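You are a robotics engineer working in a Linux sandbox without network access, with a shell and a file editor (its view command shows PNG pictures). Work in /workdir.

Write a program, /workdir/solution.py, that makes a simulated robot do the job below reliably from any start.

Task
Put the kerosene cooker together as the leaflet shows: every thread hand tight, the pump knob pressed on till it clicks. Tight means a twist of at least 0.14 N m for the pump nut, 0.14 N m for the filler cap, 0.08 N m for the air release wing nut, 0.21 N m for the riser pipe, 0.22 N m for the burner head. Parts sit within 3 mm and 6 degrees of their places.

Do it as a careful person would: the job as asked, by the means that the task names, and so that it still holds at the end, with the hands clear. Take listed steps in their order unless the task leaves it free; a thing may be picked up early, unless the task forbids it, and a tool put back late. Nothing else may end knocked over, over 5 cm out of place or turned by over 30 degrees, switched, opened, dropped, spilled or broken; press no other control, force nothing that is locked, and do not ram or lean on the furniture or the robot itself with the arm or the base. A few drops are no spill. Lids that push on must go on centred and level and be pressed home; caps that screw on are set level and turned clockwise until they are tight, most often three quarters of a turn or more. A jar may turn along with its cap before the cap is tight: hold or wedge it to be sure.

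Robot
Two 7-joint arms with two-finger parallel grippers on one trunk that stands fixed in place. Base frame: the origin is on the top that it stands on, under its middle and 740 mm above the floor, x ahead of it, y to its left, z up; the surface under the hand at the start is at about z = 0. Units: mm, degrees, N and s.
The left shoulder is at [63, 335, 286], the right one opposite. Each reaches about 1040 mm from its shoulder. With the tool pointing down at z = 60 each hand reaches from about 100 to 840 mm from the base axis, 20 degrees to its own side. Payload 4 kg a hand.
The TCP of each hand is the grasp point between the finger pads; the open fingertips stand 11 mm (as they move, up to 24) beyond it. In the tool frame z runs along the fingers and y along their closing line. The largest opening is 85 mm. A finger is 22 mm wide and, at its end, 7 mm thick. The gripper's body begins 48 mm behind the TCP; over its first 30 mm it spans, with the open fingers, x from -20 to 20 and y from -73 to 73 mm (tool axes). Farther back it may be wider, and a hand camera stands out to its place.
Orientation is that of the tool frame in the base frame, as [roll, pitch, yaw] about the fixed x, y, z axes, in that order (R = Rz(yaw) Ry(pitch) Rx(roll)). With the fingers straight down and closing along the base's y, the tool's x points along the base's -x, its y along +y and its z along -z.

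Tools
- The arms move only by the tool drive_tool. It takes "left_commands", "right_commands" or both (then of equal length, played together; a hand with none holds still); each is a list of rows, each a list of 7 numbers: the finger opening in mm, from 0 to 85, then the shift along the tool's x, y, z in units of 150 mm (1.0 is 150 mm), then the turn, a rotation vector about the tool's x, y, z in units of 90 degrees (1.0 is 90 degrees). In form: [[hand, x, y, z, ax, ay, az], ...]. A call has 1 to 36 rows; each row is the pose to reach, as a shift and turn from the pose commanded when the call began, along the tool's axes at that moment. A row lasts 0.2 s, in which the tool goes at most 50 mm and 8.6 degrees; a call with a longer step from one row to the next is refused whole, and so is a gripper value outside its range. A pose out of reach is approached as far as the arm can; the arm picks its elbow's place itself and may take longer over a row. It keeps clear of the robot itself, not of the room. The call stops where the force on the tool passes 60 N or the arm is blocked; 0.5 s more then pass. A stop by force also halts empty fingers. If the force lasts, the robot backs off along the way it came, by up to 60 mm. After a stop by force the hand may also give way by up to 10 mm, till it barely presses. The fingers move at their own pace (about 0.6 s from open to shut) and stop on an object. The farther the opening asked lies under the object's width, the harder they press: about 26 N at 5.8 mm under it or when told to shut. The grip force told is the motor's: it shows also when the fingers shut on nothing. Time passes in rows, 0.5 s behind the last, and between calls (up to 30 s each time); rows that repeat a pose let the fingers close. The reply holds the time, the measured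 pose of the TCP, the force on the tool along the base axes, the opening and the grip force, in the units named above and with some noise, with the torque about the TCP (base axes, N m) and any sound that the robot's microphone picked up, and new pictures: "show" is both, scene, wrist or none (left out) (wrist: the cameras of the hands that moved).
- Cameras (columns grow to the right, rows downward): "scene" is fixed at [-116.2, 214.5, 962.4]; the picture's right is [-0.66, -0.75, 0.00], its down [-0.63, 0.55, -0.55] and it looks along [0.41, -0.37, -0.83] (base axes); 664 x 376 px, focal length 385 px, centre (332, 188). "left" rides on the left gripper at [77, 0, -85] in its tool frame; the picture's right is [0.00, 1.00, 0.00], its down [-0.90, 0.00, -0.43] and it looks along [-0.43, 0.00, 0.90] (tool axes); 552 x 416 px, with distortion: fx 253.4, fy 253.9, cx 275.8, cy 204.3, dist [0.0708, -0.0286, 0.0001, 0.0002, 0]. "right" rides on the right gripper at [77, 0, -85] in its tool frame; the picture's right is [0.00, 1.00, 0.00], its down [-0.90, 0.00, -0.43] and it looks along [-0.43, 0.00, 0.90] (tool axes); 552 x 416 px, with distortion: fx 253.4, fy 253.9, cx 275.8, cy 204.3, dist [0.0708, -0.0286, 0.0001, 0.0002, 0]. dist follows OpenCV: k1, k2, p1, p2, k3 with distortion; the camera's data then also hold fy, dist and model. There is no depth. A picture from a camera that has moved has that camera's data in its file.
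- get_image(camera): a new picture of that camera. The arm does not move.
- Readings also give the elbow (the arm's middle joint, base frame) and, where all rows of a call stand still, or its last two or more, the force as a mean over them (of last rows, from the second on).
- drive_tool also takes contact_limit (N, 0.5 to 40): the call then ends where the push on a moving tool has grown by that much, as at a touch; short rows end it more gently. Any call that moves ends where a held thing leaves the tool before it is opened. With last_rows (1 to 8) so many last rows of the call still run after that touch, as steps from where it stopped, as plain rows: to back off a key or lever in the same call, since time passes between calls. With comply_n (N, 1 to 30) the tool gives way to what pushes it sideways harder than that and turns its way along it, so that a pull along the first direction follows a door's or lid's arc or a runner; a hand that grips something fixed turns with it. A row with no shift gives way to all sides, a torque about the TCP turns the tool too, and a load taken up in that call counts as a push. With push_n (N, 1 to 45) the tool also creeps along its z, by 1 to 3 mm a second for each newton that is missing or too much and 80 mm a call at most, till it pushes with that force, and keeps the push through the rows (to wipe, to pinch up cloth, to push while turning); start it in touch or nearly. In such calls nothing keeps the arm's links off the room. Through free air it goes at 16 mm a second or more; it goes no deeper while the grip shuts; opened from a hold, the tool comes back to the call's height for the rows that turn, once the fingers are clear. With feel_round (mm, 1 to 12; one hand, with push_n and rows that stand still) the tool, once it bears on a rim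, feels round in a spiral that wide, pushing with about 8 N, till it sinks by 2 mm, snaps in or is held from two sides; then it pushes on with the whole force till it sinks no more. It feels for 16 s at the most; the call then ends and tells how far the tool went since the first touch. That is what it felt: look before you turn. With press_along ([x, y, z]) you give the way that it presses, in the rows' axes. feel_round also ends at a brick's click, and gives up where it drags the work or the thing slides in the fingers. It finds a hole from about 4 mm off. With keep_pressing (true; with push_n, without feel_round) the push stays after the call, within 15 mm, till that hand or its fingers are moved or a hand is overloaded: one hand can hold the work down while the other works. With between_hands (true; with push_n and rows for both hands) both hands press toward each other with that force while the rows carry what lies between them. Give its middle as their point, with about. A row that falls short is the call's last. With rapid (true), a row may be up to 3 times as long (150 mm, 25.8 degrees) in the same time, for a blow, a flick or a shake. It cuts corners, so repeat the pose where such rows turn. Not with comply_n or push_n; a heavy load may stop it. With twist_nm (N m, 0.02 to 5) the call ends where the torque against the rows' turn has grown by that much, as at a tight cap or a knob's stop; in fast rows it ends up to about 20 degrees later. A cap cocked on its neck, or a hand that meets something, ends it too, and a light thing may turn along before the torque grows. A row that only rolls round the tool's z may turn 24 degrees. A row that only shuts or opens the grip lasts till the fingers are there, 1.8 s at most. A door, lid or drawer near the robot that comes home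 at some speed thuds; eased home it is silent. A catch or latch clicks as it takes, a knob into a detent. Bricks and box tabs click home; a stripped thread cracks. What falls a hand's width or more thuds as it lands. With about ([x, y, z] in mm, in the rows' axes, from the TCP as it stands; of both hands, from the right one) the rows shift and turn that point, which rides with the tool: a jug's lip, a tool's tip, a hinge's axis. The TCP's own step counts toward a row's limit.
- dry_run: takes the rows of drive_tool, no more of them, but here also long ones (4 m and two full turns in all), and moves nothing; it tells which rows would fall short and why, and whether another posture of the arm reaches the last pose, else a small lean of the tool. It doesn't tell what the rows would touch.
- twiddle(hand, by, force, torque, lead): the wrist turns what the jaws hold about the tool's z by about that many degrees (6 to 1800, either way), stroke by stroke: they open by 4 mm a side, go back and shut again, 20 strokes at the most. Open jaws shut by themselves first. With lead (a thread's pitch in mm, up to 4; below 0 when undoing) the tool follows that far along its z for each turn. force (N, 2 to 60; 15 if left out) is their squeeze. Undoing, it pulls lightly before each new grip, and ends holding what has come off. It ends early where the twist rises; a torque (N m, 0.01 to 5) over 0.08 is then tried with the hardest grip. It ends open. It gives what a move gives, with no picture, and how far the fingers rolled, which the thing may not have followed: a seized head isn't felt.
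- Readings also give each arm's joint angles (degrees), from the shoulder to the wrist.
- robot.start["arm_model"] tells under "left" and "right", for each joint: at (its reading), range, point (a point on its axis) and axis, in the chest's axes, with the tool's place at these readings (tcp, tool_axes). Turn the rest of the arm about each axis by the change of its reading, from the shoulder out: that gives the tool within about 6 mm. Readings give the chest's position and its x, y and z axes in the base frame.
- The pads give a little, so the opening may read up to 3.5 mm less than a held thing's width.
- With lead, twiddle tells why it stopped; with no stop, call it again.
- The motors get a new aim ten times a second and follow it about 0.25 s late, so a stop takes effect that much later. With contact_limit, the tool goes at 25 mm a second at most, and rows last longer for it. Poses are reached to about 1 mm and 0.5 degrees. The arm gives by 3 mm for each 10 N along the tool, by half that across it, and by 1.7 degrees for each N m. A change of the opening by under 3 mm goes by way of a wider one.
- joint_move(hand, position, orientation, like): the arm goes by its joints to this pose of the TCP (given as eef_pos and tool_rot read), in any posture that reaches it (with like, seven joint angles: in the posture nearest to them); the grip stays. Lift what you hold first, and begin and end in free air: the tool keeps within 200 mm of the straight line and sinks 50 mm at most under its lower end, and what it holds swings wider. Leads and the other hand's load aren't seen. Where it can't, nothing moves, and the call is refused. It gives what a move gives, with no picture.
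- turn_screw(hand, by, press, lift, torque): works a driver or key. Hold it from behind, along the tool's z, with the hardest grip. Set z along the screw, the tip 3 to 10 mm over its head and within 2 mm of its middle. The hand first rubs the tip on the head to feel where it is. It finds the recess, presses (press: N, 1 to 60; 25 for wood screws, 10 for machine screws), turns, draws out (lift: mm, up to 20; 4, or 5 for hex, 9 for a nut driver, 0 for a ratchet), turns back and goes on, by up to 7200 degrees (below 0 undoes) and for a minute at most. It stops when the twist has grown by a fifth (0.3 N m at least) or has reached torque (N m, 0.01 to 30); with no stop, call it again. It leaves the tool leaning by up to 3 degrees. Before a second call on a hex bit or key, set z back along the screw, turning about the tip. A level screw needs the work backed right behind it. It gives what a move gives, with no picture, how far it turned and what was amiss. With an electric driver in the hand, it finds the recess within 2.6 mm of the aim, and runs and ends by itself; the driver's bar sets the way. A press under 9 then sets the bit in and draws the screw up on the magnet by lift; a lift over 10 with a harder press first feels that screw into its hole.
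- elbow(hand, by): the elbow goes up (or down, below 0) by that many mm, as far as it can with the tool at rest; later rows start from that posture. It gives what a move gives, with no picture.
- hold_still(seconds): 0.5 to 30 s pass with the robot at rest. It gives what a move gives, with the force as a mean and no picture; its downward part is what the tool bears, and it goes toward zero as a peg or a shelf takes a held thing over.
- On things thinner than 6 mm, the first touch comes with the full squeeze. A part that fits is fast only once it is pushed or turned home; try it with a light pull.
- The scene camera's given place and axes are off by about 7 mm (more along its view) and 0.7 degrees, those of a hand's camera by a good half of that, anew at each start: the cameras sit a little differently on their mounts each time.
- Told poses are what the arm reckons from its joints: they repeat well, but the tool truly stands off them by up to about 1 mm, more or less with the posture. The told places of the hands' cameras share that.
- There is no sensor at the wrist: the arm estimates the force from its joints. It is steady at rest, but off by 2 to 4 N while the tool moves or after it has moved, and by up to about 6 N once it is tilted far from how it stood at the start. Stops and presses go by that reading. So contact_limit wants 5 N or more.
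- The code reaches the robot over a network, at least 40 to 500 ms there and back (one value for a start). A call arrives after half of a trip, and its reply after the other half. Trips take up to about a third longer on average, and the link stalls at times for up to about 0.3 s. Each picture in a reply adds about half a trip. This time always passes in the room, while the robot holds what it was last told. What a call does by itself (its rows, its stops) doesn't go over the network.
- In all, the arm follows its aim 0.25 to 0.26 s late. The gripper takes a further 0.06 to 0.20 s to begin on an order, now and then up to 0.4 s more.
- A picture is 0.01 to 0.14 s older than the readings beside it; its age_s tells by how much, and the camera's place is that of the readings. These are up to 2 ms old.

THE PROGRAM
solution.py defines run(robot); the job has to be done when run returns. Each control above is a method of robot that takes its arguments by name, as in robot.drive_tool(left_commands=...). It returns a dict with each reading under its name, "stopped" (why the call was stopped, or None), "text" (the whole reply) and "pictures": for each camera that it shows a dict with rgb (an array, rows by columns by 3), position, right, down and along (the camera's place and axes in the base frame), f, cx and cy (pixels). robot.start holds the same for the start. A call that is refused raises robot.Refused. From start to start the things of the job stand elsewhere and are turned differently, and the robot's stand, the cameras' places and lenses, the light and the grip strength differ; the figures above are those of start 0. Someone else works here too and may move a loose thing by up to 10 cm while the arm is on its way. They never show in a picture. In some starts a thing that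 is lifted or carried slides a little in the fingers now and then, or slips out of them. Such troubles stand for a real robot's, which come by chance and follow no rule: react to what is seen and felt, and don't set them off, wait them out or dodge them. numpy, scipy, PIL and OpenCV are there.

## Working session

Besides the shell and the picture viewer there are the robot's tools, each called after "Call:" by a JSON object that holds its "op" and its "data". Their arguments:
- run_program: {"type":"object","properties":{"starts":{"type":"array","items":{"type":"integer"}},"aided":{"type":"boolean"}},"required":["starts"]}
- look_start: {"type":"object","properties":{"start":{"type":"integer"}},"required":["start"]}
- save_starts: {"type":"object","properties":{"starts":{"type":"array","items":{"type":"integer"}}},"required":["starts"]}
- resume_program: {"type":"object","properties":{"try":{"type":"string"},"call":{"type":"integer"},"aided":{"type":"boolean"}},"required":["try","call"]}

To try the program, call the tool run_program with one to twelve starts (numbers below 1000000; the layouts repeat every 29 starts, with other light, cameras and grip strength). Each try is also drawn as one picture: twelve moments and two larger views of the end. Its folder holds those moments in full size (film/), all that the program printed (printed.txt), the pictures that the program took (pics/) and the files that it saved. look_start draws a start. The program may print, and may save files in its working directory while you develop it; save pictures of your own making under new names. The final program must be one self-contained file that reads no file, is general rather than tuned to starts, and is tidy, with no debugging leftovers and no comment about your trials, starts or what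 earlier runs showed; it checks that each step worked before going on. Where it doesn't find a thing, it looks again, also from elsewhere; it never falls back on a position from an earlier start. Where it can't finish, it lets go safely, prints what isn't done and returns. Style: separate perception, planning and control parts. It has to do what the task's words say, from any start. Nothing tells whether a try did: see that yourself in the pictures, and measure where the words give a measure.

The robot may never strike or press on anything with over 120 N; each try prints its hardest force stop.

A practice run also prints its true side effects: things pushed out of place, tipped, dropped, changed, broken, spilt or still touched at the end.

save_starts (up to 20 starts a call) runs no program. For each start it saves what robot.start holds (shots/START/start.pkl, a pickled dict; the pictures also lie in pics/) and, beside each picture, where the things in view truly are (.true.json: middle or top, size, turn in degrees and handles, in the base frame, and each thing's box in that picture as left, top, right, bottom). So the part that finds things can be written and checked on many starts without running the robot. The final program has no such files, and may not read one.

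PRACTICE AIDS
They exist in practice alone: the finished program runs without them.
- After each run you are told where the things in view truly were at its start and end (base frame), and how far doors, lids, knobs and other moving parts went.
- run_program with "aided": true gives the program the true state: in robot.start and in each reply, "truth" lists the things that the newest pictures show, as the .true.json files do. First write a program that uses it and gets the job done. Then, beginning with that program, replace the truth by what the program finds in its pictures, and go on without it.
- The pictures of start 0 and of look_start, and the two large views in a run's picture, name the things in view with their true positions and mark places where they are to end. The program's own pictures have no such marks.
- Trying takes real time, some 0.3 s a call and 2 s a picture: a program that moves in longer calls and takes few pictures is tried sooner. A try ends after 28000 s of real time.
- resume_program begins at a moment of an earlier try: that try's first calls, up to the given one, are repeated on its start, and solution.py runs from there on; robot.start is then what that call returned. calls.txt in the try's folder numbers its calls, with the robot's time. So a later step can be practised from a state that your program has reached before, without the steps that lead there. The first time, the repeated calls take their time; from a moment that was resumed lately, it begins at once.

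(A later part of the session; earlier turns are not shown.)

```bash
cd /workdir; cat src/c_kinds.py; cat c7a.log c7b.log; cat rp.py
```

```text
# =============================================================================
# Models: the parts and the leaflet
# =============================================================================

@dataclass(frozen=True)
class Hold:
    """A stretch of a part that the pads can close on, along the z of `frame` and across its y."""
    low: float
    high: float
    width: float
    floor: float                # the fingers stay above this height of the upright part
    frame: tuple = (0, 0)       # its bearing, and how far along its y it lies from the part's axis
    is_round: bool = True
    least: float = 0.2          # the share of it that the pads have to cover
    steepest: float = 60        # the most that the tool may lean from the part's axis to mount it; below 0 if it can't
    is_end: bool = True         # if not, the hand can only come square to the part


@dataclass(frozen=True)
class Thread:
    travel: float       # from resting on the thread to seated
    pitch: float
    tight: float        # N m


@dataclass(eq=False)
class Kind:
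    """A kind of thing. Its frame has the origin under its middle and z up when it stands as in the cooker."""
    name: str
    solids: list
    colour: tuple               # logarithms of green / red and green / blue, and of brightness against the table
    holds: tuple = ()
    rests: tuple = (0,)         # the tilts at which it can lie still
    period: float = 0.0         # the turn about z after which it looks the same; 0 if it is round
    filling: tuple = ()         # solids that take up room but whose edges can't be foretold
    plain: float = 0.5          # the share of it that shows its own colour in any light
    polished: bool = False      # it shows its own colour only where it doesn't mirror the table

    @cached_property
    def skin(self):
        size = np.ptp(skin_of(self.solids, 10)[0], axis=0).prod() ** (1 / 3)
        return skin_of(self.solids, np.clip(size / 14, 2.0, 5.0))

    @cached_property
    def points(self):
        rims = [solid.edges(np.array([1.0, 2.0, height]), 3.0)[0] for solid in self.solids for height in (-900, 900)]
        return np.concatenate([self.skin[0], *rims, *(solid.skin(3.0)[0] for solid in self.filling)])

    @cached_property
    def hull(self):
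        return self.points[ConvexHull(self.points).vertices]

    @cached_property
    def height(self):
        return self.points[:, 2].max()

    @cached_property
    def middle(self):
        return self.height / 2 * Z

    @cached_property
    def radius(self):
        return np.linalg.norm(self.hull - self.middle, axis=1).max()


@dataclass(eq=False)
class Thing:
    kind: Kind
    pose: np.ndarray
    quality: float = 1.0        # how well the pictures bear it out, from 0 to 1
    edges: int = 0              # how many points of its edges they showed
    views: tuple = ()           # the near views among them

    @property
    def is_level(self):
        return min(tilt_of(self.pose), 180 - tilt_of(self.pose)) < 1

    @property
    def evidence(self):
        return self.quality * self.edges ** 0.3 * (1 if tilt_of(self.pose) < 1 else 0.92)

    @property
    def points(self):
        return carry(self.pose, self.kind.points)

    @property
    def middle(self):
        return carry(self.pose, self.kind.middle)

    @property
    def body(self):
        return self.kind.solids, self.pose


BRASS, WOOD, IRON = (-0.27, 0.75, -0.2), (-0.25, 0.28, -0.27), (-0.02, 0.02, -0.6)
PUMP_AT, FILLER_AT, AIR_AT = (54, 0), (-54, 0), (0, -56)
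SOCKETS = [tuple(97 * bearing(45 + 90 * k)[:2]) for k in range(4)]

TANK = Kind("tank", [
    post([(70, 10), (80, 14), (84, 20), (85, 28), (85, 50), (83.5, 57), (79, 63), (70, 68), (50, 73), (25, 76),
          (1, 77)]),
    post([(14.4, 50), (14.4, 103), (10.5, 103), (10.5, 113), (7.6, 113), (7.6, 52)], PUMP_AT),
    post([(15.6, 50), (15.6, 85), (11.6, 85), (11.6, 95), (8.8, 95), (8.8, 52)], FILLER_AT),
    post([(13, 50), (13, 85.4), (4, 85.4), (4, 93.7)]),
    post([(7.5, 50), (7.5, 85.1), (3, 85.1), (3, 92.4)], AIR_AT),
    *(post([(9.5, 0), (9.5, 75), (7.6, 75), (6, 73), (6, 20)], at) for at in SOCKETS)], BRASS, period=360)
BOARD = Kind("parts board", [Plate(rectangle(-150, 150, 0, 8), -135, 135)], WOOD, period=180)
STAND = Kind("washer's stand", [Plate(rectangle(-15, 15, 0, 8), -6, 6)], WOOD, period=180)
RACK = Kind("rod holder", [Plate(rectangle(-130, 130, 0, 40), -28, 28)], WOOD, period=180)
RACK_HOLES = [(52.0 * k, 0.0, 6.0) for k in range(-2, 3)]

WASHER = Kind("fibre washer", [Lathe(rectangle(5.5, 12.1, 0, 3))], (-0.56, 0.31, -0.28), (Hold(0, 3, 24.2, -2),))
CUP_OUTLINE = [(6.3, 0), (7.4, 3), (7.4, 9.5), (6.6, 13.5)]
CUP = Kind("plunger's leather cup", [post(CUP_OUTLINE)], (-0.45, 0.25, -0.55))
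PLUNGER = Kind("pump plunger", [post([*CUP_OUTLINE, (3, 13.5), (3, 78), (1.8, 80)])], (-0.03, 0.05, -0.2),
               (Hold(60, 78, 6, 58, least=0.12, steepest=90),), (93,), plain=0.28)
WING_NUT = Kind("air release wing nut", [post([(6.5, 0), (6.5, 13)]), Plate(rectangle(-12.6, 12.6, 13, 28), -2, 2)],
                BRASS, (Hold(14, 28, 4, 14, is_round=False), Hold(14, 28, 25.2, 1.5, (90, 0), False, 0.12, -1)),
                (0, 100), 180)
FILLER_CAP = Kind("filler cap", [Lathe([(0, 10), (12, 10), (12, 0), (17.3, 0), (17.3, 14), (14.1, 17), (0, 17)])],
                  (-1.0, 0.1, -0.7), (Hold(0, 14, 34.6, 4),), (0, 90, 180))
PUMP_NUT = Kind("pump nut", [Lathe([(3.1, 10), (11, 10), (11, 0), (15.9, 0), (15.9, 15), (3.1, 15)])],
                BRASS, (Hold(0, 15, 31.8, 3),), (0, 90, 180))
KNOB = Kind("pump knob", [post([(4, 8), (4, 0), (7.6, 0), (7.6, 8.7), (13, 12.3), (13, 20.3), (9.1, 25)])],
            (-0.02, 0.02, -0.76), (Hold(12.3, 20.3, 26, 9),), (0, 68, 90, 180))
RISER = Kind("riser pipe",
             [post([(13.6, 0), (13.6, 14), (6.7, 14), (6.7, 46.8), (10.4, 46.8), (10.4, 50), (4.4, 50), (4.4, 63)])],
             BRASS, (Hold(0, 14, 27.2, 3),), (0, 94))
DISH = Kind("priming dish", [Lathe([(5.6, 0), (25, 0), (26, 12.7), (24.5, 12.7), (23.6, 2.7), (5.6, 2.7)])],
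            (-0.54, 0.39, -0.4), (Hold(0, 13, 52, 2),), (0, 180))
HEAD = Kind("burner head", [post([(11.6, 0), (11.6, 16), (7, 19)]),
                            post([(24.8, 35.6), (24.8, 46.2), (22.3, 46.2), (22.3, 39), (9.1, 39), (9.1, 52.2)])],
            (-0.2, 0.32, -0.4), (Hold(36, 46, 50, 32),), (0, 71, 162), filling=(post([(10, 18), (17, 25), (17, 36)]),))
INNER_CAP = Kind("inner burner cap",
                 [Lathe([(0, 18), (9.7, 18), (9.7, 0), (13.5, 0), (13.5, 18.4), (8, 20.3), (0, 21)])],
                 (0.04, 0.0, -0.13), (Hold(0, 18.4, 27, 9),), (0, 90, 180), polished=True)
OUTER_CAP = Kind("outer burner cap", [Lathe([(0, 25), (18, 25), (18, 0), (21, 0), (20.2, 25.6), (12, 28.3), (0, 29)])],
                 IRON, (Hold(0, 26, 42, 12),), (0, 90, 180))
LEG = Kind("cooker leg", [post([(6, 0), (6, 185), (3.5, 185), (3.5, 193), (1, 199)])], (0.22, -0.25, -0.7),
           (Hold(155, 182, 12, 155, least=0.15), Hold(86, 113, 12, 86, least=0.3, steepest=90, is_end=False),
            *(Hold(low, low + 27, 12, low, least=0.3, steepest=-1, is_end=False) for low in (120, 52, 18))), (90,))
PAN_SUPPORT = Kind("pan support", [
    Lathe(rectangle(88, 105, 0, 3)), *(Lathe(rectangle(4, 11, 0, 4), at) for at in SOCKETS),
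    *(Plate([(88, 3), (104, 3), (104, 22), (40, 22), (40, 13)], -2, 2, turn(Z, 90 * k)) for k in range(4))], IRON,
    tuple(Hold(13, 22, 64, 8, (0, y), False) for y in (-72, 72)), period=90)
RODS = {LEG: LEG, PLUNGER: CUP}     # each with the piece of it whose colour gives it away when it is astray
SMALL_PARTS = (WASHER, WING_NUT, FILLER_CAP, PUMP_NUT, KNOB, RISER, DISH, HEAD, INNER_CAP, OUTER_CAP)


@dataclass(frozen=True)
class Step:
    """A step of the leaflet; heights are those of the part's foot over the table."""
    kind: Kind
    at: tuple
    entry: float        # clear above what it goes onto
    seat: float         # home
    thread: Thread = None

    @property
    def place(self):
        return shift(*self.at, self.seat)

    @property
    def needs_force(self):
        return self.thread is not None or self.kind is KNOB

    @property
    def rest(self):
        """Where the part comes to rest when it is merely lowered."""
        return self.seat + self.thread.travel if self.thread else self.seat

    @property
    def give(self):
        """How much higher than that it may seem to stop."""
        return {WING_NUT: 5, KNOB: 8.5, PLUNGER: 20, LEG: 20}.get(self.kind, 2 if self.thread else 4)


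STEPS = (
    Step(WASHER, (0, 0), 94, 86),
    Step(PLUNGER, PUMP_AT, 113, 78),
    Step(WING_NUT, AIR_AT, 93, 86, Thread(6.0, 1.0, 0.08)),
    Step(FILLER_CAP, FILLER_AT, 95, 86, Thread(4.5, 1.5, 0.14)),
    Step(PUMP_NUT, PUMP_AT, 158, 104, Thread(4.5, 1.5, 0.14)),
    Step(KNOB, PUMP_AT, 158, 149),
    Step(RISER, (0, 0), 94, 89, Thread(4.5, 1.5, 0.21)),
    Step(DISH, (0, 0), 152, 139),
    Step(HEAD, (0, 0), 152, 141, Thread(4.58, 1.5, 0.22)),
    Step(INNER_CAP, (0, 0), 193, 181),
    Step(OUTER_CAP, (0, 0), 202, 181),
    *(Step(LEG, at, 75, 30) for at in SOCKETS),
    Step(PAN_SUPPORT, (0, 0), 229, 216))
025_start103 67 3 [ 159.03 -292.67   15.9 ] 27 
025_start104 122 17 [ 197.26 -153.72   13.81] 95 
022_start32 ERR Traceback (most recent call last):
  File "/workdir/c7.py", line 27, in <module>
    part=log[log.index('== inner'):]; m=re.search('lifted',part)
             ~~~~~~~~~^^^^^^^^^^^^
ValueError: substring not found

022_start36 97 6 [ 105.44 -575.22   13.07] 87 
022_start56 ERR Traceback (most recent call last):
  File "/workdir/c7.py", line 29, in <module>
    else: true=b.loose(INNER_CAP)[0]; last=71
               ~~~~~~~~~~~~~~~~~~^^^
IndexError: list index out of range

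024_start56 102 11 [ 477.16 -529.66   13.87] 91 
023_start65 ERR Traceback (most recent call last):
  File "/workdir/c7.py", line 25, in <module>
    log=open(f'runs/{run}/log.txt').read(); R=Rec(run); rows=[]; b=R.job(0).bench; room=b.room
                                                                   ~~~~~^^^
  File "<string>", line 30, in job
KeyError: 0

025_start105 68 2 [ 430.01 -705.63   18.47] 0 
025_start106 87 4 [ 547.78 -222.69   10.6 ] 0 
025_start107 77 2 [ 82.22 -74.76  10.47] 0 
025_start108 85 5 [277.44 214.39  10.66] 0 
# replay loader for runs/*/rec.pkl
exec(open('pre.py').read())
class _U(pickle.Unpickler):
    def persistent_load(s,p):
        return {'kind':lambda:next(k for k in globals().values() if isinstance(k,Kind) and k.name==p[1]),'class':lambda:globals()[p[1]],'robot':lambda:None,'view':lambda:s.rec.view(*p[1:])}[p[0]]()
    def find_class(s,m,n): return globals()[n] if n in globals() and isinstance(globals()[n],type) and globals()[n].__module__==__name__ else super().find_class(m,n)
class Rec:
    """.calls: list of (name, last view no, offset); .get(i) -> args"""
    def __init__(s,run):
        s.f=open(f'runs/{run}/rec.pkl','rb'); s.raw={}; s.calls=[]; s.states={}; s.lazy=True; last=-1
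        while True:
            at=s.f.tell()
            try: r=s._load(s.f)
            except (EOFError,pickle.UnpicklingError): break
            if r[0]=='view': s.raw[r[1]]=r; last=r[1]
            elif r[0]=='call': s.calls.append((r[1],last,at))
            elif r[0]=='state': s.states[r[1]]=r
        s.lazy=False
    def _load(s,f): u=_U(f); u.rec=s; return u.load()
    def view(s,no,mount=None,table=None):
        if s.lazy: s.__dict__.setdefault('lens',{})[no]=(mount,table); return None
        _,_,side,p,tool,width,truth,t=s.raw[no]
        if mount is None: mount,table=s.lens[max([k for k in s.lens if s.raw[k][2]==side],key=lambda k:-abs(k-no))]
        lens=Lens(np.array(mount)); lens.table=None if table is None else np.float32(table)
        v=View({**p,'rgb':cv2.imdecode(np.frombuffer(p['rgb'],np.uint8),1)},lens,tool,width).mask_fingers(); v.no=no; v.truth=truth; v.side=side; v.t=t; return v
    def args(s,name,no):
        at=next(a for n,l,a in s.calls if n==name and l==no); s.f.seek(at); return s._load(s.f)[2]
    def nos(s,name): return [l for n,l,a in s.calls if n==name]
    def job(s,k):
        import io; return s._load(io.BytesIO(s.states[k][3]))
def true_near(v,kind,p):
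    c=[t for t in v.truth or [] if t['name']==kind.name]
    return min(c,key=lambda t:np.linalg.norm(np.array(t['centre'])-p),default=None)
def grid(ims,n):
    h=max(i.shape[0] for i in ims); w=max(i.shape[1] for i in ims); ims=[np.pad(i,((0,h-i.shape[0]),(0,w-i.shape[1]),(0,0))) for i in ims]
    ims+=[np.zeros_like(ims[0])]*(-len(ims)%n); return np.vstack([np.hstack(ims[k:k+n]) for k in range(0,len(ims),n)])
```

```bash
cd /workdir; for r in runs/025_start*; do echo "#### $r"; grep -n -B6 -A2 "no way there" $r/log.txt | cut -c1-260 | head -40; done
```

```text
#### runs/025_start100
498-2233.7 #564   find_again v167 iser pipe q0.60 n152 [360.7  10.7  11.7] t94.1 moved [ 0.7  0.7 -0.6]  0.4s
499-2233.7 #564   followed iser pipe q1.00 n152 [360.7  10.7  11.7] t94.1 1
500-2236.9 #566   find_again v168 iser pipe q0.60 n353 [359.9  11.1  11.3] t94.6 moved [-0.8  0.4 -0.4]  0.9s
501-2236.9 #566   followed iser pipe q1.00 n353 [359.9  11.1  11.3] t94.6 2
502-2240.9 #567   probe 10 False left 0.6 part  [3.9, -0.1, 0.5]
503-2244.8 #569   lifted 27.9 21.0 [-13.3  -0.   24.9]
504:2252.6 #571 SETBACK the left arm refused a move (it found no way there; nothing moved) None call<swing<follow<travel<approach<set_down
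505-2260.3 #572   went left [354.8  14.1  70.9] 1 tres 0.0 [ 42.  58.  -0.  68.  -7.  90. -10.]
506-2261.3 #573   find_in_hand v169 q0.60 n210 d[-1.1 -0.3 -0.6] r[-0.  -9.7 -0. ] at [359.2  12.   52.5]  0.3s
--
511-2286.7 #581   find_again v170 iser pipe q0.58 n146 [359.3  11.6  10.9] t94.5 moved [-0.6  0.5 -0.4]  0.5s
512-2286.7 #581   followed iser pipe q1.00 n146 [359.3  11.6  10.9] t94.5 1
513-2290.1 #583   find_again v171 iser pipe q0.55 n336 [359.7  11.4  11.5] t95.4 moved [ 0.3 -0.2  0.6]  0.8s
514-2290.1 #583   followed iser pipe q1.00 n336 [359.7  11.4  11.5] t95.4 2
515-2294.0 #584   probe 10 False left 0.8 part  [-3.3, -1.1, 0.4]
516-2297.9 #586   lifted 27.9 21.2 [-11.4  -0.   27.5]
517:2297.9 #587 SETBACK the right arm refused a move (it found no way there; nothing moved) None call<swing<follow<travel<approach<set_down
518-2299.8 #588   went right [356.4  13.2  70.7] 1 tres 0.0 [ 23.  54.  -4.  86. -35.  72. -35.]
519-2300.9 #589   find_in_hand v172 q0.52 n162 d[-0.3 -0.3 -0.4] r[-0.  0. -0.] at [360.2  11.9  57.2]  0.3s
#### runs/025_start101
#### runs/025_start102
#### runs/025_start103
#### runs/025_start104
#### runs/025_start105
12-  66.3 #27 SETBACK the right arm has no free way None travel<view_from<explore<survey<run<run<<module><_
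13-  68.7 #28   went left [320.  180.2 335. ] 1 tres 9.0 [ 38.  -1.   8. 103.   0.  79.   1.]
14-  68.7 #28 SETBACK the right arm has no free way None travel<view_from<explore<survey<run<run<<module><_
15-  68.7 #28 SETBACK the right arm has no free way None travel<view_from<explore<survey<run<run<<module><_
16-  68.7 #28 SETBACK the right arm has no free way None travel<view_from<explore<survey<run<run<<module><_
17-  68.7 #28 SETBACK the right arm has no free way None travel<view_from<explore<survey<run<run<<module><_
18:  68.7 #29 SETBACK the right arm refused a move (it found no way there; nothing moved) None call<swing<follow<travel<view_from<explore<survey<
19-  80.7 #31   went right [109.3 137.6 315. ] 2 tres 0.0 [  83.   22.   -1.   77.    0.   81. -150.]
20-  81.6 #32   large tank q0.58 n1304 [ 276.5 -454.5   56.5] t0.0 2.8s
--
290-1164.0 #428   followed rner head q0.49 n1017 [ 152.3 -840.7   20.1] t71.7 4
291-1171.2 #430   find_again v73 rner head q0.40 n1097 [ 152.2 -840.8   20.3] t71.5 moved [-0.1 -0.1  0.2]  3.7s
292-1171.2 #430   find_again v73 rner head q0.32 n278 [ 151.7 -840.8   20.2] t70.3 moved [-0.6 -0.1  0.1]  1.1s
293-1171.2 #430   followed rner head q0.49 n1097 [ 152.2 -840.8   20.3] t71.5 4
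294-1179.0 #431   probe 10 False left 0.8 part  [-0.9, -0.2, 0.1]
295-1182.3 #433   lifted 49.6 20.1 [-35.1  -0.   41.3]
296:1188.1 #435 SETBACK the right arm refused a move (it found no way there; nothing moved) None call<swing<follow<travel<approach<set_down
297-1193.8 #436   went right [ 131.3 -850.5   82.6] 1 tres 0.0 [-92.  49.   2.  78. -22.  65. -50.]
298-1194.8 #437   find_in_hand v74 q0.56 n299 d[0.3 0.1 0.1] r[-0.  0. -0.] at [ 152.1 -840.3   64.8]  0.5s
#### runs/025_start106
#### runs/025_start107
#### runs/025_start108
457-1582.2 #592   find_again v126 ooker leg q0.45 n121 [739.3 261.4 105.4] t2.1 moved [-3.2  2.7 -0.1]  0.1s
458-1582.2 #592   followed ooker leg q0.45 n121 [739.3 261.4 105.4] t2.1 1
459-1584.9 #594   find_again v127 ooker leg q0.54 n271 [743.  263.  105.4] t2.1 moved [ 3.6  1.6 -0. ]  0.1s
460-1584.9 #594   followed ooker leg q0.54 n271 [743.  263.  105.4] t2.1 2
461-1588.2 #595   probe 10 False left 1.0 part  [1.3, -0.2, 0.2]
462-1592.6 #597   lifted 11.5 33.8 [129.8  -0.  123.1]
463:1592.6 #598 SETBACK the right arm refused a move (it found no way there; nothing moved) None call<swing<follow<travel<approach<align<insert<mou
464-1597.0 #600   went right [733.5 260.5 229.6] 2 tres 0.0 [ 45.  60.  -2.  42.  28.  33. 149.]
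465-1598.0 #601   find_in_hand v128 q0.77 n156 d[1.1 0.5 0.9] r[-0.1 -0.   0.1] at [742.7 262.6 149.2]  0.3s
#### runs/025_start109
#### runs/025_start110
133- 526.6 #184   find_again v47 iller cap q0.73 n112 [ 192.  -431.5   16.4] t0.0 moved [ 0.4  0.1 -0. ]  0.1s
134- 526.6 #184   followed iller cap q0.73 n112 [ 192.  -431.5   16.4] t0.0 1
135- 529.1 #186   find_again v48 iller cap q0.78 n260 [ 192.  -431.5   16.4] t0.0 moved [ 0.  0. -0.]  0.1s
136- 529.1 #186   followed iller cap q0.78 n260 [ 192.  -431.5   16.4] t0.0 2
137- 532.1 #187   probe 10 False left 0.5 part  [1.6, -1.6, -0.5]
138- 534.5 #189   lifted 34.8 32.4 [ 8.9 -0.  28.7]
139: 534.5 #190 SETBACK the left arm refused a move (it found no way there; nothing moved) None call<swing<follow<travel<approach<set_down
140- 536.2 #191   went left [ 194.9 -428.7   82.7] 1 tres 0.0 [  71.   70.    1.   31.  -25.   69. -109.]
141- 537.1 #192   find_in_hand v49 q0.82 n137 d[-0.1  0.  -0. ] r[ 0. -0. -0.] at [ 192.2 -431.5   61.1]  0.2s
#### runs/025_start111
```

```bash
cd /workdir; cat trace.py; ls; ls runs | tail -n 30; ls runs/025_start105 runs/025_start105/* | head -40
```

```text
# ---- dev tracing (not part of the final program) ----
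import pickle as _pk, time as _time, traceback as _tb, io as _io, os as _os, resource as _res
_G = globals(); _LOG = open('log.txt', 'w'); _S = dict(t=0.0, calls=0, truth=None, kind=None, views=0); _REC = open('rec.pkl', 'wb')
np.set_printoptions(precision=1, suppress=True, linewidth=220)
def _log(*a): print('%6.1f #%d' % (_S['t'], _S['calls']), *a, file=_LOG, flush=True)
class _P(_pk.Pickler):
    def persistent_id(s, o):
        if isinstance(o, Kind): return ('kind', o.name)
        if isinstance(o, type) and _G.get(o.__name__) is o and o.__module__ == __name__: return ('class', o.__name__)
        if isinstance(o, View) and hasattr(o, 'no'): return ('view', o.no, o.lens.mount.tolist(), None if o.lens.table is None else o.lens.table.tolist())
        if o is _S.get('robot'): return ('robot',)
def _rec(*o): _P(_REC).dump(o); _REC.flush()
def _th(t): return 'None' if t is None else f'{t.kind.name[-9:]} q{t.quality:.2f} n{t.edges} {t.middle} t{tilt_of(t.pose):.1f}'
def _true(name=None):
    return [(t['centre'], t['tilt']) + ((t['yaw'],) if 'tank' in t['name'] else ()) for t in _S['truth'] or [] if t['name'] == (name or _S['kind'])] if _S['truth'] else ''
def _wrap(owner, name, after=None, before=None):
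    f = owner[name] if isinstance(owner, dict) else getattr(owner, name)
    def g(*a, **k):
        if before: before(*a, **k)
        t0 = _time.process_time(); r = f(*a, **k); _S['cpu'] = _time.process_time() - t0
        if after: after(r, *a, **k)
        return r
    owner.__setitem__(name, g) if isinstance(owner, dict) else setattr(owner, name, g)
def _noted(r, arm, reply):
    _S['t'] = reply['time_s']
    if reply.get('truth'): _S['truth'] = reply['truth']
    if reply.get('heard'): _log('HEARD', reply['heard'])
    if reply.get('stopped') and 'as much as was asked' not in reply['stopped'] and 'torque grew' not in reply['stopped']: _log('STOPPED', arm.side, reply['stopped'][:140], arm.pose[:3, 3], reply[arm.side + '_ft_force'])
    if arm.fell_short and _S.get('control') != 'elbow': _log('SHORT', [v for k, v in reply.items() if 'out of reach' in k], arm.joints)
    arm.force = reply[arm.side + '_ft_force']; _S['tw'] = _S.get('tw', [0])[-3:] + [arm.twist]
_wrap(Arm, 'note', _noted)
class _Abort(BaseException): pass
def _count(arm, control, **k):
    if _S['t'] > _CFG.get('time', 2200) or _os.path.exists('/workdir/STOP') or _S.get('setbacks', 0) > _CFG.get('setbacks', 12): raise _Abort()
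    _S['calls'] += 1; _S['control'] = control
_wrap(Arm, 'call', before=_count)
def _looked(v, arm):
    v.no = _S['views']; _S['views'] += 1; p = arm.reply['pictures'][arm.side]
    _rec('view', v.no, arm.side, {**p, 'rgb': cv2.imencode('.png', np.asarray(p['rgb']))[1].tobytes()}, v.tool, v.width, arm.reply.get('truth'), _S['t'])
_wrap(Arm, 'look', _looked)
_init = Setback.__init__
def _sb(s, m, spot=None): _init(s, m, spot); _S['setbacks'] = _S.get('setbacks', 0) + (not any(f.name == 'view_from' for f in _tb.extract_stack())); _log('SETBACK', m, spot, '<'.join(f.name for f in _tb.extract_stack()[-2::-1] if f.name != 'g').split('<carry_out')[0][:50])
Setback.__init__ = _sb
_wrap(Arm, 'follow', lambda r, arm, route: _log('  went', arm.side, arm.aim[:3, 3], len(route.postures), 'tres', route.trespass, arm.joints.round()))
_wrap(Arm, 'probe', lambda r, arm, pose, force, **k: _log('  probe', force, r, 'left %.1f' % pose_gap(arm.pose, pose, 0), 'part', (arm.pose @ arm.load.held)[:3, 3] if arm.load else '', arm.force))
_wrap(Arm, 'feel_round', lambda r, arm: _log('  felt', arm.pose[:3, 3], arm.reply['text'][-200:].replace('\n', ' ') if 0 else {k: v for k, v in arm.reply.items() if not k.startswith(('left_', 'right_', 'chest', 'text', 'pictures', 'truth', 'time'))}))
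def _recorded(name, show):
    def after(r, *a, **k): _log(' ', name, 'v%d' % (_S['views'] - 1), show(r, *a), '%.1fs' % _S['cpu'])
    _wrap(_G, name, after, lambda *a, **k: _rec('call', name, a, k))
_recorded('find_again', lambda r, views, thing, *a: f'{_th(r)} moved {r.middle - thing.middle if r else 0} {_true()}')
_recorded('find_in_hand', lambda r, view, kind, held, *a: f'q{r.quality:.2f} n{r.edges} d{(r.pose - held)[:3, 3]} r{rotation_vector(r.pose @ inverse(held))} at {carry(view.tool @ r.pose, kind.middle)} {_true()}')
_recorded('find_cooker', lambda r, view, tank, *a: f'q{r.quality:.2f} n{r.edges} d{(r.pose - tank)[:3, 3]} at {r.pose[:3, 3]} {heading(r.pose[:3, 0]):.1f} {_true("cooker tank")}')
_recorded('find_on_cooker', lambda r, view, kind, seat, *a: f'{_th(r)} d{(r.pose - seat)[:3, 3]} {_true()}')
_wrap(_G, 'find_large', lambda r, *a: _log('  large', _th(r), '%.1fs' % _S['cpu']))
_wrap(_G, 'find_stray_rod', lambda r, *a: _log('  stray', _th(r), '%.1fs' % _S['cpu']))
_wrap(_G, 'find_rods', lambda r, *a: _log('  rods', [_th(t) for t in r]))
_wrap(_G, 'find_small', lambda r, *a: _log('  small %.1fs' % _S['cpu'], *('\n      ' + _th(t) for t in r)))
_wrap(Planner, 'choose', lambda p, pl, *a: _log('  plan', p and ('LR'[pl.linkages.index(p.linkage)], round(p.cost, 1), 'lean %.0f' % tilt_of(p.grip.pose @ turn(X, 180)), None if p.spot is None else (p.spot[:3, 3], round(tilt_of(p.spot)))), '%.1fs' % _S['cpu']))
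_wrap(Job, 'lift', lambda r, job, arm, *a: _log('  lifted', arm.width, arm.squeeze, arm.load.held[:3, 3]))
_wrap(Screwing, 'stroke', lambda r, s, *a: _log('  stroke %.0f/%.0f' % (s.turned, s.needed), 'RESISTED' if r else '', 'twist %.2f' % (_S['tw'][-2] - _S['tw'][-1]), s.arm.pose[:3, 3], s.arm.joints[[2, 6]]))
_wrap(Bench, 'search', before=lambda b, kind, spot=None: _log('SEARCH', kind.name, spot))
_wrap(Bench, 'scrutinise', lambda r, b, t, *a: _log('  scrutiny', _th(t), '->', _th(r), r and len(r.views), _true(t.kind.name)))
_wrap(_G, 'follow_up', lambda r, view, t, *a: _log('  followed', _th(r), r and len(r.views)))
def _drop(job, arm, step):
    k = str(STEPS.index(step)); how = _CFG.get('drop', {}).pop(k, None)
    if how is None: return
    tank = job.bench.tank.middle; p = arm.aim[:3, 3]; goal = p + (tank - p) * [1, 1, 0] * how[0]; goal[2] = how[1]
    job.bench.travel(arm, pose_of(goal, arm.aim[:3, :3]) @ turn(Y, (how + [0])[2])); w = arm.opening; load, arm.load = arm.load, None; _log('  FORCED DROP', arm.aim[:3, 3])
    arm.drive([arm.aim] * 2, load.grip.hold.width + 12); arm.load = load; arm.grip(w)
_wrap(Job, 'insert', before=_drop)
def _lose(r, s, *a):
    k = str(STEPS.index(s.step)); n = _CFG.get('lose', {}).get(k)
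    if n is not None and s.turned > n:
        del _CFG['lose'][k]; _log('  FORCED LOSS'); s.arm.load = None; s.arm.grip(s.opening); raise Setback('forced loss', s.frame[:3, 3])
_wrap(Screwing, 'take_hold', _lose)
def _step(job, step):
    _S['kind'] = step.kind.name; _log('==', step.kind.name, 'cpu %.0f' % _time.process_time(), 'mem %d' % (_res.getrusage(_res.RUSAGE_SELF).ru_maxrss // 1024), _time.strftime('%H:%M:%S'))
    b = _io.BytesIO(); keep = [(a.reply, a.sounds) for a in job.bench.arms]
    for a in job.bench.arms: a.reply = None
    _P(b).dump(job); _rec('state', STEPS.index(step), _S['calls'], b.getvalue())
    for a, (r, s) in zip(job.bench.arms, keep): a.reply = r
_wrap(Job, 'carry_out', before=_step)
import json as _js
_ALL = _js.load(open('/workdir/devcfg.json')); _CFG = {**_ALL.get('all', {}), **_ALL.get(_os.getcwd().split('start')[-1], {})}
ATTEMPTS = _CFG.get('attempts', ATTEMPTS)
def _yaw(arm):
    arm.drive([arm.aim], show='wrist'); return [(t['name'][-5:], t['yaw'], t['foot_top_z']) for t in _S['truth'] or [] if t['name'] in (_S['kind'], 'cooker tank', 'riser pipe')]
def _measure(r, s):
    if not _CFG.get('measure') or not s.hold.is_round or abs(s.grip[2, 2]) < 0.999: return
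    arm = s.arm; s.take_hold(s.first); arm.load = None; arm.grip(s.hold.width + 7); _log('  MEASURE', _yaw(arm), heading(arm.pose[:3, 0]))
    for tq in (s.step.thread.tight, s.step.thread.tight + 0.1):
        rep = arm.call('twiddle', hand=arm.side, by=20, torque=tq, lead=1.5); arm.aim, arm.opening = arm.pose, arm.width
        _log('  MEASURE', tq, rep['stopped'], rep.get('fingers rolled'), rep.get('strokes'), 'hd %.0f' % heading(arm.pose[:3, 0]), arm.width, _yaw(arm))
_wrap(Screwing, 'tighten', _measure)
class _U(_pk.Unpickler):
    def persistent_load(s, p):
        return {'kind': lambda: next(k for k in _G.values() if isinstance(k, Kind) and k.name == p[1]), 'class': lambda: _G[p[1]], 'robot': lambda: _S['robot'], 'view': lambda: _view(*p[1:])}[p[0]]()
    def find_class(s, m, n): return _G[n] if n in _G and isinstance(_G[n], type) and _G[n].__module__ == __name__ else super().find_class(m, n)
def _view(no, mount, table):
    _, _, side, p, tool, width, *_ = _S['old'][no]; lens = Lens(np.array(mount)); lens.table = None if table is None else np.float32(table)
    v = View({**p, 'rgb': cv2.imdecode(np.frombuffer(p['rgb'], np.uint8), 1)}, lens, tool, width).mask_fingers(); v.no = no; return v
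def _resumed(robot, folder, index):
    f = open(f'/workdir/runs/{folder}/rec.pkl', 'rb'); _S['old'] = {}
    while True:
        r = _U(f).load()
        if r[0] == 'view': _S['old'][r[1]] = r; _rec(*r); _S['views'] = r[1] + 1
        if r[0] == 'state' and r[1] == index: break
    job = _U(_io.BytesIO(r[3])).load(); _S['calls'] = r[2]; del _S['old']
    for a in job.bench.arms: a.note(robot.start)
    return job
def _dev(robot):
    if 'resume' in _CFG: job = _resumed(robot, _CFG['resume'], _CFG['steps'][0])
    else: job = Job(robot); job.bench.survey()
    for k in _CFG['steps']:
        try: job.carry_out(STEPS[k]); _log('DONE', STEPS[k].kind.name)
        except Impasse as e: _log('IMPASSE', e)
    job.stand_clear()
_run = run
def run(robot):
    _S['robot'] = robot; _log('pid', _os.getpid(), _os.getcwd(), _time.strftime('%H:%M:%S'))
    try: (_dev if 'steps' in _CFG else _run)(robot)
    except _Abort: _log('ABORT'); print('watchdog')
    except BaseException: _log(_tb.format_exc()); raise
    finally: _log('END cpu %.0f' % _time.process_time(), _time.strftime('%H:%M:%S'))
base1.py
build.sh
c1.py
c1_018_start14.pkl
c1_018_start18.pkl
c1_018_start3.pkl
c1_019_start0.pkl
c1_019_start1.pkl
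c1_019_start16.pkl
c1_019_start21.pkl
c1_019_start25.pkl
c1_019_start3.pkl
c1_019_start4.pkl
c1_019_start7.pkl
c1_019_start9.pkl
c1_020_start1.pkl
c1_020_start10.pkl
c1_020_start11.pkl
c1_020_start12.pkl
c1_020_start16.pkl
c1_020_start17.pkl
c1_020_start2.pkl
c1_020_start25.pkl
c1_020_start5.pkl
c1_020_start6.pkl
c1_020_start7.pkl
c1_020_start8.pkl
c1a.log
c1b.log
c2.py
c3.py
c4.py
c5.py
c6.py
c7.py
c7a.log
c7b.log
cam.py
d1.py
dev.py
devcfg.json
e1.py
e10.py
e11.py
e2.py
e3.py
e4.py
e5.py
e6.py
e7.py
e8.py
e9.py
ed.py
ed1.py
ed2.py
exp.py
f1.py
f2.py
g1.py
g10.py
g11.py
g12.py
g2.py
g3.py
g4.py
g5.py
g6.py
g7.py
g8.py
g9.py
h1.py
h2.py
h3.py
h4.py
h5.py
h6.py
h7.py
h8.py
mon.sh
mont.py
old
p1.py
p10.py
p2.py
p3.py
p30.py
p4.py
p5.py
p6.py
p7.py
p8.py
p9.py
pics
plib.py
pre.py
q1.py
q2.py
q3.py
r1.py
r2.py
r3.py
r4.py
r5.py
r6.py
r7.py
r8.py
reg.py
rp.py
runs
shots
solution.py
src
st.py
st2.py
st3.py
st4.py
start0
t1.png
t1.py
t10.py
t11.py
t12.py
t13.py
t14.py
t15.py
t16.py
t17.py
t2.py
t3.py
t4.py
t5.py
t6.py
t7.py
t8.py
t9.py
tab.py
tankdims.py
tidy1.py
tk.py
tmp
trace.py
v1.py
v2.py
v3.py
watch.sh
023_start69
023_start72
023_start76
023_start81
023_start84
023_start86
024_start42
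024_start56
024_start63
024_start64
024_start65
024_start68
024_start69
024_start72
024_start76
024_start81
024_start84
024_start86
025_start100
025_start101
025_start102
025_start103
025_start104
025_start105
025_start106
025_start107
025_start108
025_start109
025_start110
025_start111
runs/025_start105/calls.txt
runs/025_start105/film.png
runs/025_start105/log.txt
runs/025_start105/printed.txt
runs/025_start105/rec.pkl
runs/025_start105/solution.py

runs/025_start105:
calls.txt
film
film.png
log.txt
pics
printed.txt
rec.pkl
solution.py

runs/025_start105/film:
00_0s.png
01_38s.png
02_87s.png
03_160s.png
04_275s.png
05_386s.png
06_599s.png
07_822s.png
08_1074s.png
09_1257s.png
10_1473s.png
11_1653s.png

runs/025_start105/pics:
000_left.json
000_left.png
000_right.json
000_right.png
000_scene.json
000_scene.png
002_left.json
002_left.png
```

```bash
cd /workdir; sed -n '565,600p' runs/025_start100/calls.txt | cut -c1-330; echo; sed -n '186,200p' runs/025_start110/calls.txt | cut -c1-330; echo; sed -n '594,604p' runs/025_start108/calls.txt | cut -c1-330; echo; sed -n '430,440p' runs/025_start105/calls.txt | cut -c1-330; sed -n '26,33p' runs/025_start105/calls.txt | cut -c1-330; grep -l "no way there" runs/02*/log.txt | wc -l; grep -h "no way there" runs/02*/log.txt | wc -l
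```

```text
565 2235.8 s drive_tool
566 2236.9 s drive_tool
567 2240.9 s drive_tool
568 2242.3 s drive_tool
569 2244.8 s drive_tool
570 2252.6 s joint_move
571 2260.3 s joint_move
572 2261.3 s drive_tool
573 2263.0 s drive_tool
574 2265.2 s drive_tool
575 2266.5 s drive_tool
576 2268.0 s drive_tool
577 2280.9 s joint_move
578 2284.4 s joint_move
579 2285.7 s drive_tool
580 2286.7 s drive_tool
581 2289.0 s drive_tool
582 2290.1 s drive_tool
583 2294.0 s drive_tool
584 2295.4 s drive_tool
585 2297.9 s drive_tool
586 2299.8 s drive_tool
587 2300.9 s drive_tool
588 2302.6 s drive_tool
589 2304.6 s drive_tool
590 2306.4 s drive_tool
591 2307.8 s drive_tool
592 2320.8 s drive_tool
593 2324.6 s joint_move
594 2328.6 s joint_move
595 2329.8 s drive_tool
596 2330.8 s drive_tool
597 2332.9 s drive_tool
598 2334.0 s drive_tool
599 2337.9 s drive_tool
600 2339.3 s drive_tool

186 529.1 s drive_tool
187 532.1 s drive_tool
188 533.2 s drive_tool
189 534.5 s drive_tool
190 536.2 s drive_tool
191 537.1 s drive_tool
192 538.5 s drive_tool
193 541.0 s drive_tool
194 542.1 s drive_tool
195 543.4 s drive_tool
196 552.9 s joint_move
197 554.9 s joint_move
198 556.1 s drive_tool
199 557.0 s drive_tool
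200 558.6 s drive_tool

594 1584.9 s drive_tool
595 1588.2 s drive_tool
596 1590.0 s drive_tool
597 1592.6 s drive_tool
598 1595.0 s drive_tool
599 1597.0 s joint_move
600 1598.0 s drive_tool
601 1599.3 s drive_tool
602 1604.7 s drive_tool
603 1606.7 s drive_tool
604 1607.7 s drive_tool

430 1179.0 s drive_tool
431 1180.9 s drive_tool
432 1182.3 s drive_tool
433 1188.1 s joint_move
434 1193.8 s joint_move
435 1194.8 s drive_tool
436 1196.6 s drive_tool
437 1199.0 s drive_tool
438 1200.4 s drive_tool
439 1202.0 s drive_tool
440 1219.9 s joint_move
26 62.5 s drive_tool
27 66.3 s joint_move
28 68.7 s joint_move
29 72.2 s drive_tool
30 80.7 s joint_move
31 81.6 s drive_tool
32 86.8 s joint_move
33 95.3 s joint_move
9
11
```

```bash
cd /workdir; grep -n "== cooker leg" runs/025_start108/log.txt; sed -n '445,760p' runs/025_start108/log.txt | grep -v "followed" | cut -c1-200 | head -230
```

```text
297:1098.0 #417 == cooker leg cpu 132 mem 460 02:38:52
337:1202.5 #457 == cooker leg cpu 144 mem 460 02:41:09
354:1242.9 #475 == cooker leg cpu 149 mem 460 02:42:19
1522.4 #572   find_again v123 ooker leg q0.71 n156 [440.3 320.1   6. ] t90.0 moved [0.3 0.1 0. ]  0.1s
1525.1 #574   find_again v124 ooker leg q0.69 n347 [440.4 320.3   6. ] t90.2 moved [0.1 0.2 0. ]  0.1s
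1528.2 #575   probe 10 False left 0.5 part  [-1.0, 0.1, 0.2]
1531.4 #577   lifted 11.5 31.8 [-99.    0.   21.6]
1543.3 #579   went left [721.7 264.3 150. ] 2 tres 0.0 [ -3.  65.  -1. 118.  17. -93.   2.]
1544.3 #580   find_in_hand v125 q0.69 n125 d[ 0.  -0.   0.1] r[-0.  0.  0.] at [742.2 258.7 150.2]  0.2s
1549.4 #582   probe 6 True left 21.0 part [742.9 258.6  19.7] [0.6, -0.2, 2.6]
1551.9 #584   plan ('R', np.float64(7.9), 'lean 50', None) 4.1s
1571.3 #588   went left [349.8 407.8 335. ] 4 tres 0.0 [-11.  -2.   4. 103.   0.  78.   0.]
1579.9 #590   went right [653.8 207.5 262.1] 2 tres 0.0 [ 46.  43.  -3.  72.  43.  22. 130.]
1582.2 #592   find_again v126 ooker leg q0.45 n121 [739.3 261.4 105.4] t2.1 moved [-3.2  2.7 -0.1]  0.1s
1584.9 #594   find_again v127 ooker leg q0.54 n271 [743.  263.  105.4] t2.1 moved [ 3.6  1.6 -0. ]  0.1s
1588.2 #595   probe 10 False left 1.0 part  [1.3, -0.2, 0.2]
1592.6 #597   lifted 11.5 33.8 [129.8  -0.  123.1]
1592.6 #598 SETBACK the right arm refused a move (it found no way there; nothing moved) None call<swing<follow<travel<approach<align<insert<mou
1597.0 #600   went right [733.5 260.5 229.6] 2 tres 0.0 [ 45.  60.  -2.  42.  28.  33. 149.]
1598.0 #601   find_in_hand v128 q0.77 n156 d[1.1 0.5 0.9] r[-0.1 -0.   0.1] at [742.7 262.6 149.2]  0.3s
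1604.7 #603   probe 6 False left 5.5 part [743.3 259.4   4.4] [-0.3, 0.5, 4.6]
1611.3 #606   probe 6 True left 26.2 part [745.2 261.   25.7] [2.7, 0.5, 1.0]
1617.4 #609   probe 6 True left 25.9 part [741.8 258.9  25.6] [2.8, 0.9, -0.2]
1623.8 #612   probe 6 True left 27.1 part [745.8 261.5  25.7] [1.3, 2.1, -1.0]
1630.0 #615   probe 6 True left 25.4 part [740.2 257.5  25. ] [1.9, 1.1, 1.4]
1631.3 #616 HEARD thud
1632.7 #617   plan ('L', np.float64(10.0), 'lean 16', None) 5.4s
1646.2 #618   went right [357.  -32.8 335. ] 1 tres 0.0 [45. 15.  0. 84.  0. 81.  0.]
1654.7 #619   went left [711.  286.8 301.7] 1 tres 0.0 [   0.   38.    2.   55.  -12.   73. -149.]
1657.0 #621   find_again v129 ooker leg q0.07 n107 [748.1 266.9 105. ] t5.2 moved [ 5.1  3.9 -0.3]  0.1s
1657.0 #621 SETBACK it isn't where it was seen [743.  263.  105.4] confirm<take
1657.0 #621 SEARCH cooker leg [743.  263.  105.4]
1659.7 #622   went left [696.9 267.5 210. ] 1 tres 0.0 [   6.   51.   -0.   44.    0.   84. -120.]
1669.3 #625   went left [696.9 267.5 210. ] 1 tres 0.0 [ 5. 51. -2. 45.  1. 84. -0.]
1670.2 #626   large od holder q0.81 n518 [690.5 253.5  20. ] t0.0 0.3s
1670.2 #626   rods ['ooker leg q0.51 n135 [794.2 263.9 105.5] t0.1']
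1670.2 #626   stray ooker leg q0.72 n236 [638.  176.2   7.2] t90.4 2.7s
1675.5 #627   went right [ 272.1 -117.7  335. ] 1 tres 0.0 [ 44.  -1.  -1. 103.   0.  78.   0.]
1677.5 #628   went left [638.  176.2 130. ] 1 tres 0.0 [15. 48. -0. 66.  0. 66.  0.]
1678.5 #629   find_again v132 ooker leg q0.39 n145 [639.1 171.    7.2] t90.4 moved [ 1.1 -5.2 -0. ]  0.1s
1685.8 #630   went left [638.  176.2 130. ] 1 tres 0.0 [  16.   48.    3.   67.   -2.   66. -118.]
1686.8 #631   find_again v133 ooker leg q0.59 n340 [638.3 175.8   6.7] t90.5 moved [ 0.3 -0.4 -0.5]  0.1s
1686.8 #631   scrutiny ooker leg q0.72 n236 [638.  176.2   7.2] t90.4 -> ooker leg q0.59 n340 [638.3 175.8   6.7] t90.5 2 
1686.8 #631   plan ('L', np.float64(16.3), 'lean 90', (array([440. , 220.5,   6. ]), 90)) 3.8s
1705.7 #632   went left [638.9 175.9 147.9] 1 tres 0.0 [ 15.  47.   0.  64.  -0.  69. 155.]
1708.2 #634   find_again v134 ooker leg q0.61 n525 [638.4 175.6   6.3] t90.3 moved [ 0.1 -0.2 -0.4]  0.3s
1711.1 #636   find_again v135 ooker leg q0.63 n799 [638.4 175.6   6. ] t90.2 moved [ 0.1 -0.  -0.3]  0.3s
1714.6 #637   probe 10 False left 1.2 part  [-0.8, -1.5, 1.5]
1719.4 #639   lifted 11.5 31.4 [99.4  0.  20.7]
1726.2 #641   went left [440.  319.9  71.7] 2 tres 0.0 [  2.  30.   1. 118.  -1.  32.  90.]
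1727.1 #642   find_in_hand v136 q0.90 n218 d[-0.   0.2  4. ] r[-0.  -0.   0.1] at [439.3 320.3  47.2]  0.4s
1731.3 #644   probe 6 True left 3.1 part [440.4 220.1   2.4] [-1.3, -1.1, 1.4]
1734.0 #646   plan ('L', np.float64(16.8), 'lean 90', (array([742.2, 258.6,   6. ]), 0)) 3.1s
1747.2 #647   went left [440.  319.5 147.2] 1 tres 0.0 [  2.  22.   1. 113.  -0.  45. -91.]
1749.4 #649   find_again v137 ooker leg q0.53 n158 [440.9 319.2   6. ] t90.0 moved [ 0.9 -0.8 -0. ]  0.1s
1752.1 #651   find_again v138 ooker leg q0.53 n350 [440.9 319.5   5.9] t89.9 moved [ 0.   0.3 -0.1]  0.1s
1755.2 #652   probe 10 False left 0.4 part  [-1.3, 0.6, -0.2]
1760.5 #654   lifted 11.5 31.0 [-98.8   0.   21.1]
1772.9 #657   went left [721.8 264.1 149.8] 3 tres 0.0 [ -2.  65.   0. 118.  17. -93.   1.]
1773.9 #658   find_in_hand v139 q0.70 n126 d[ 0.1 -0.3  0.1] r[0.  0.  0.1] at [741.6 258.7 150.6]  0.2s
1780.5 #660   probe 6 True left 7.8 part [744.1 259.1   6.9] [1.2, -1.8, 1.5]
1798.3 #666   went left [465.7 438.9 335. ] 4 tres 0.0 [-15.  15.   1.  84.  -0.  81.   0.]
1798.3 #666 END cpu 227 02:53:10
```

```bash
cd /workdir; cat ed.py; cat src/a_head.py | head -40; python -c "import scipy; print(scipy.__version__)"; cat c7a.log c7b.log | grep -v "^ " | tail -n 30
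```

```text
def sub(path, old, new, count=1):
    path='/workdir/src/'+path+'.py'; s=open(path).read()
    assert old in s, (path, old)
    open(path,'w').write(s.replace(old,new,count))
def between(path, a, b, new):
    path='/workdir/src/'+path+'.py'; s=open(path).read()
    i=s.index(a); j=s.index(b,i) if b else len(s)
    open(path,'w').write(s[:i]+new+s[j:])
"""Assemble the kerosene cooker of the leaflet with a two-armed robot.

Models      the shapes and colours of the hand and the parts, and the steps of the leaflet.
Perception  finds things by fitting those models to the edges and colours in the pictures of the hands' cameras.
Planning    chooses viewpoints, grips and routes that keep clear of all that is known and all that is unseen.
Control     moves the arms, checks every step by sight and by feel, and after a setback looks again and starts over.
"""
import copy
import itertools
import math
from dataclasses import dataclass
from functools import cached_property, lru_cache

import cv2
import numpy as np
from scipy import ndimage
from scipy.spatial import ConvexHull, cKDTree
from scipy.spatial.distance import cdist
from scipy.spatial.transform import Rotation

# =============================================================================
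# Geometry (mm and degrees; a pose is a 4 x 4 matrix)
# =============================================================================

X, Y, Z = np.eye(3)


def unit(v):
    v = np.asarray(v, float)
    return v / np.maximum(np.linalg.norm(v, axis=-1, keepdims=True), 1e-9)


def pose_of(position=(0, 0, 0), axes=np.eye(3)):
    pose = np.eye(4)
    pose[:3, :3], pose[:3, 3] = axes, position
    return pose


def shift(x=0.0, y=0.0, z=0.0):
    return pose_of((x, y, z))
1.16.1
025_start103 67 3 [ 159.03 -292.67   15.9 ] 27 
025_start104 122 17 [ 197.26 -153.72   13.81] 95 
022_start32 ERR Traceback (most recent call last):
ValueError: substring not found

022_start36 97 6 [ 105.44 -575.22   13.07] 87 
022_start56 ERR Traceback (most recent call last):
IndexError: list index out of range

024_start56 102 11 [ 477.16 -529.66   13.87] 91 
023_start65 ERR Traceback (most recent call last):
KeyError: 0

020_start16 92 5 [ 159.49 -292.84   15.75] 27 
020_start17 131 12 [ 194.91 -152.67   13.32] 90 
025_start105 68 2 [ 430.01 -705.63   18.47] 0 
025_start106 87 4 [ 547.78 -222.69   10.6 ] 0 
025_start107 77 2 [ 82.22 -74.76  10.47] 0 
025_start108 85 5 [277.44 214.39  10.66] 0 
025_start109 97 7 [ 200.43 -647.63   18.49] 0 
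025_start110 84 3 [ 435.47 -230.55   18.58] 0 
```

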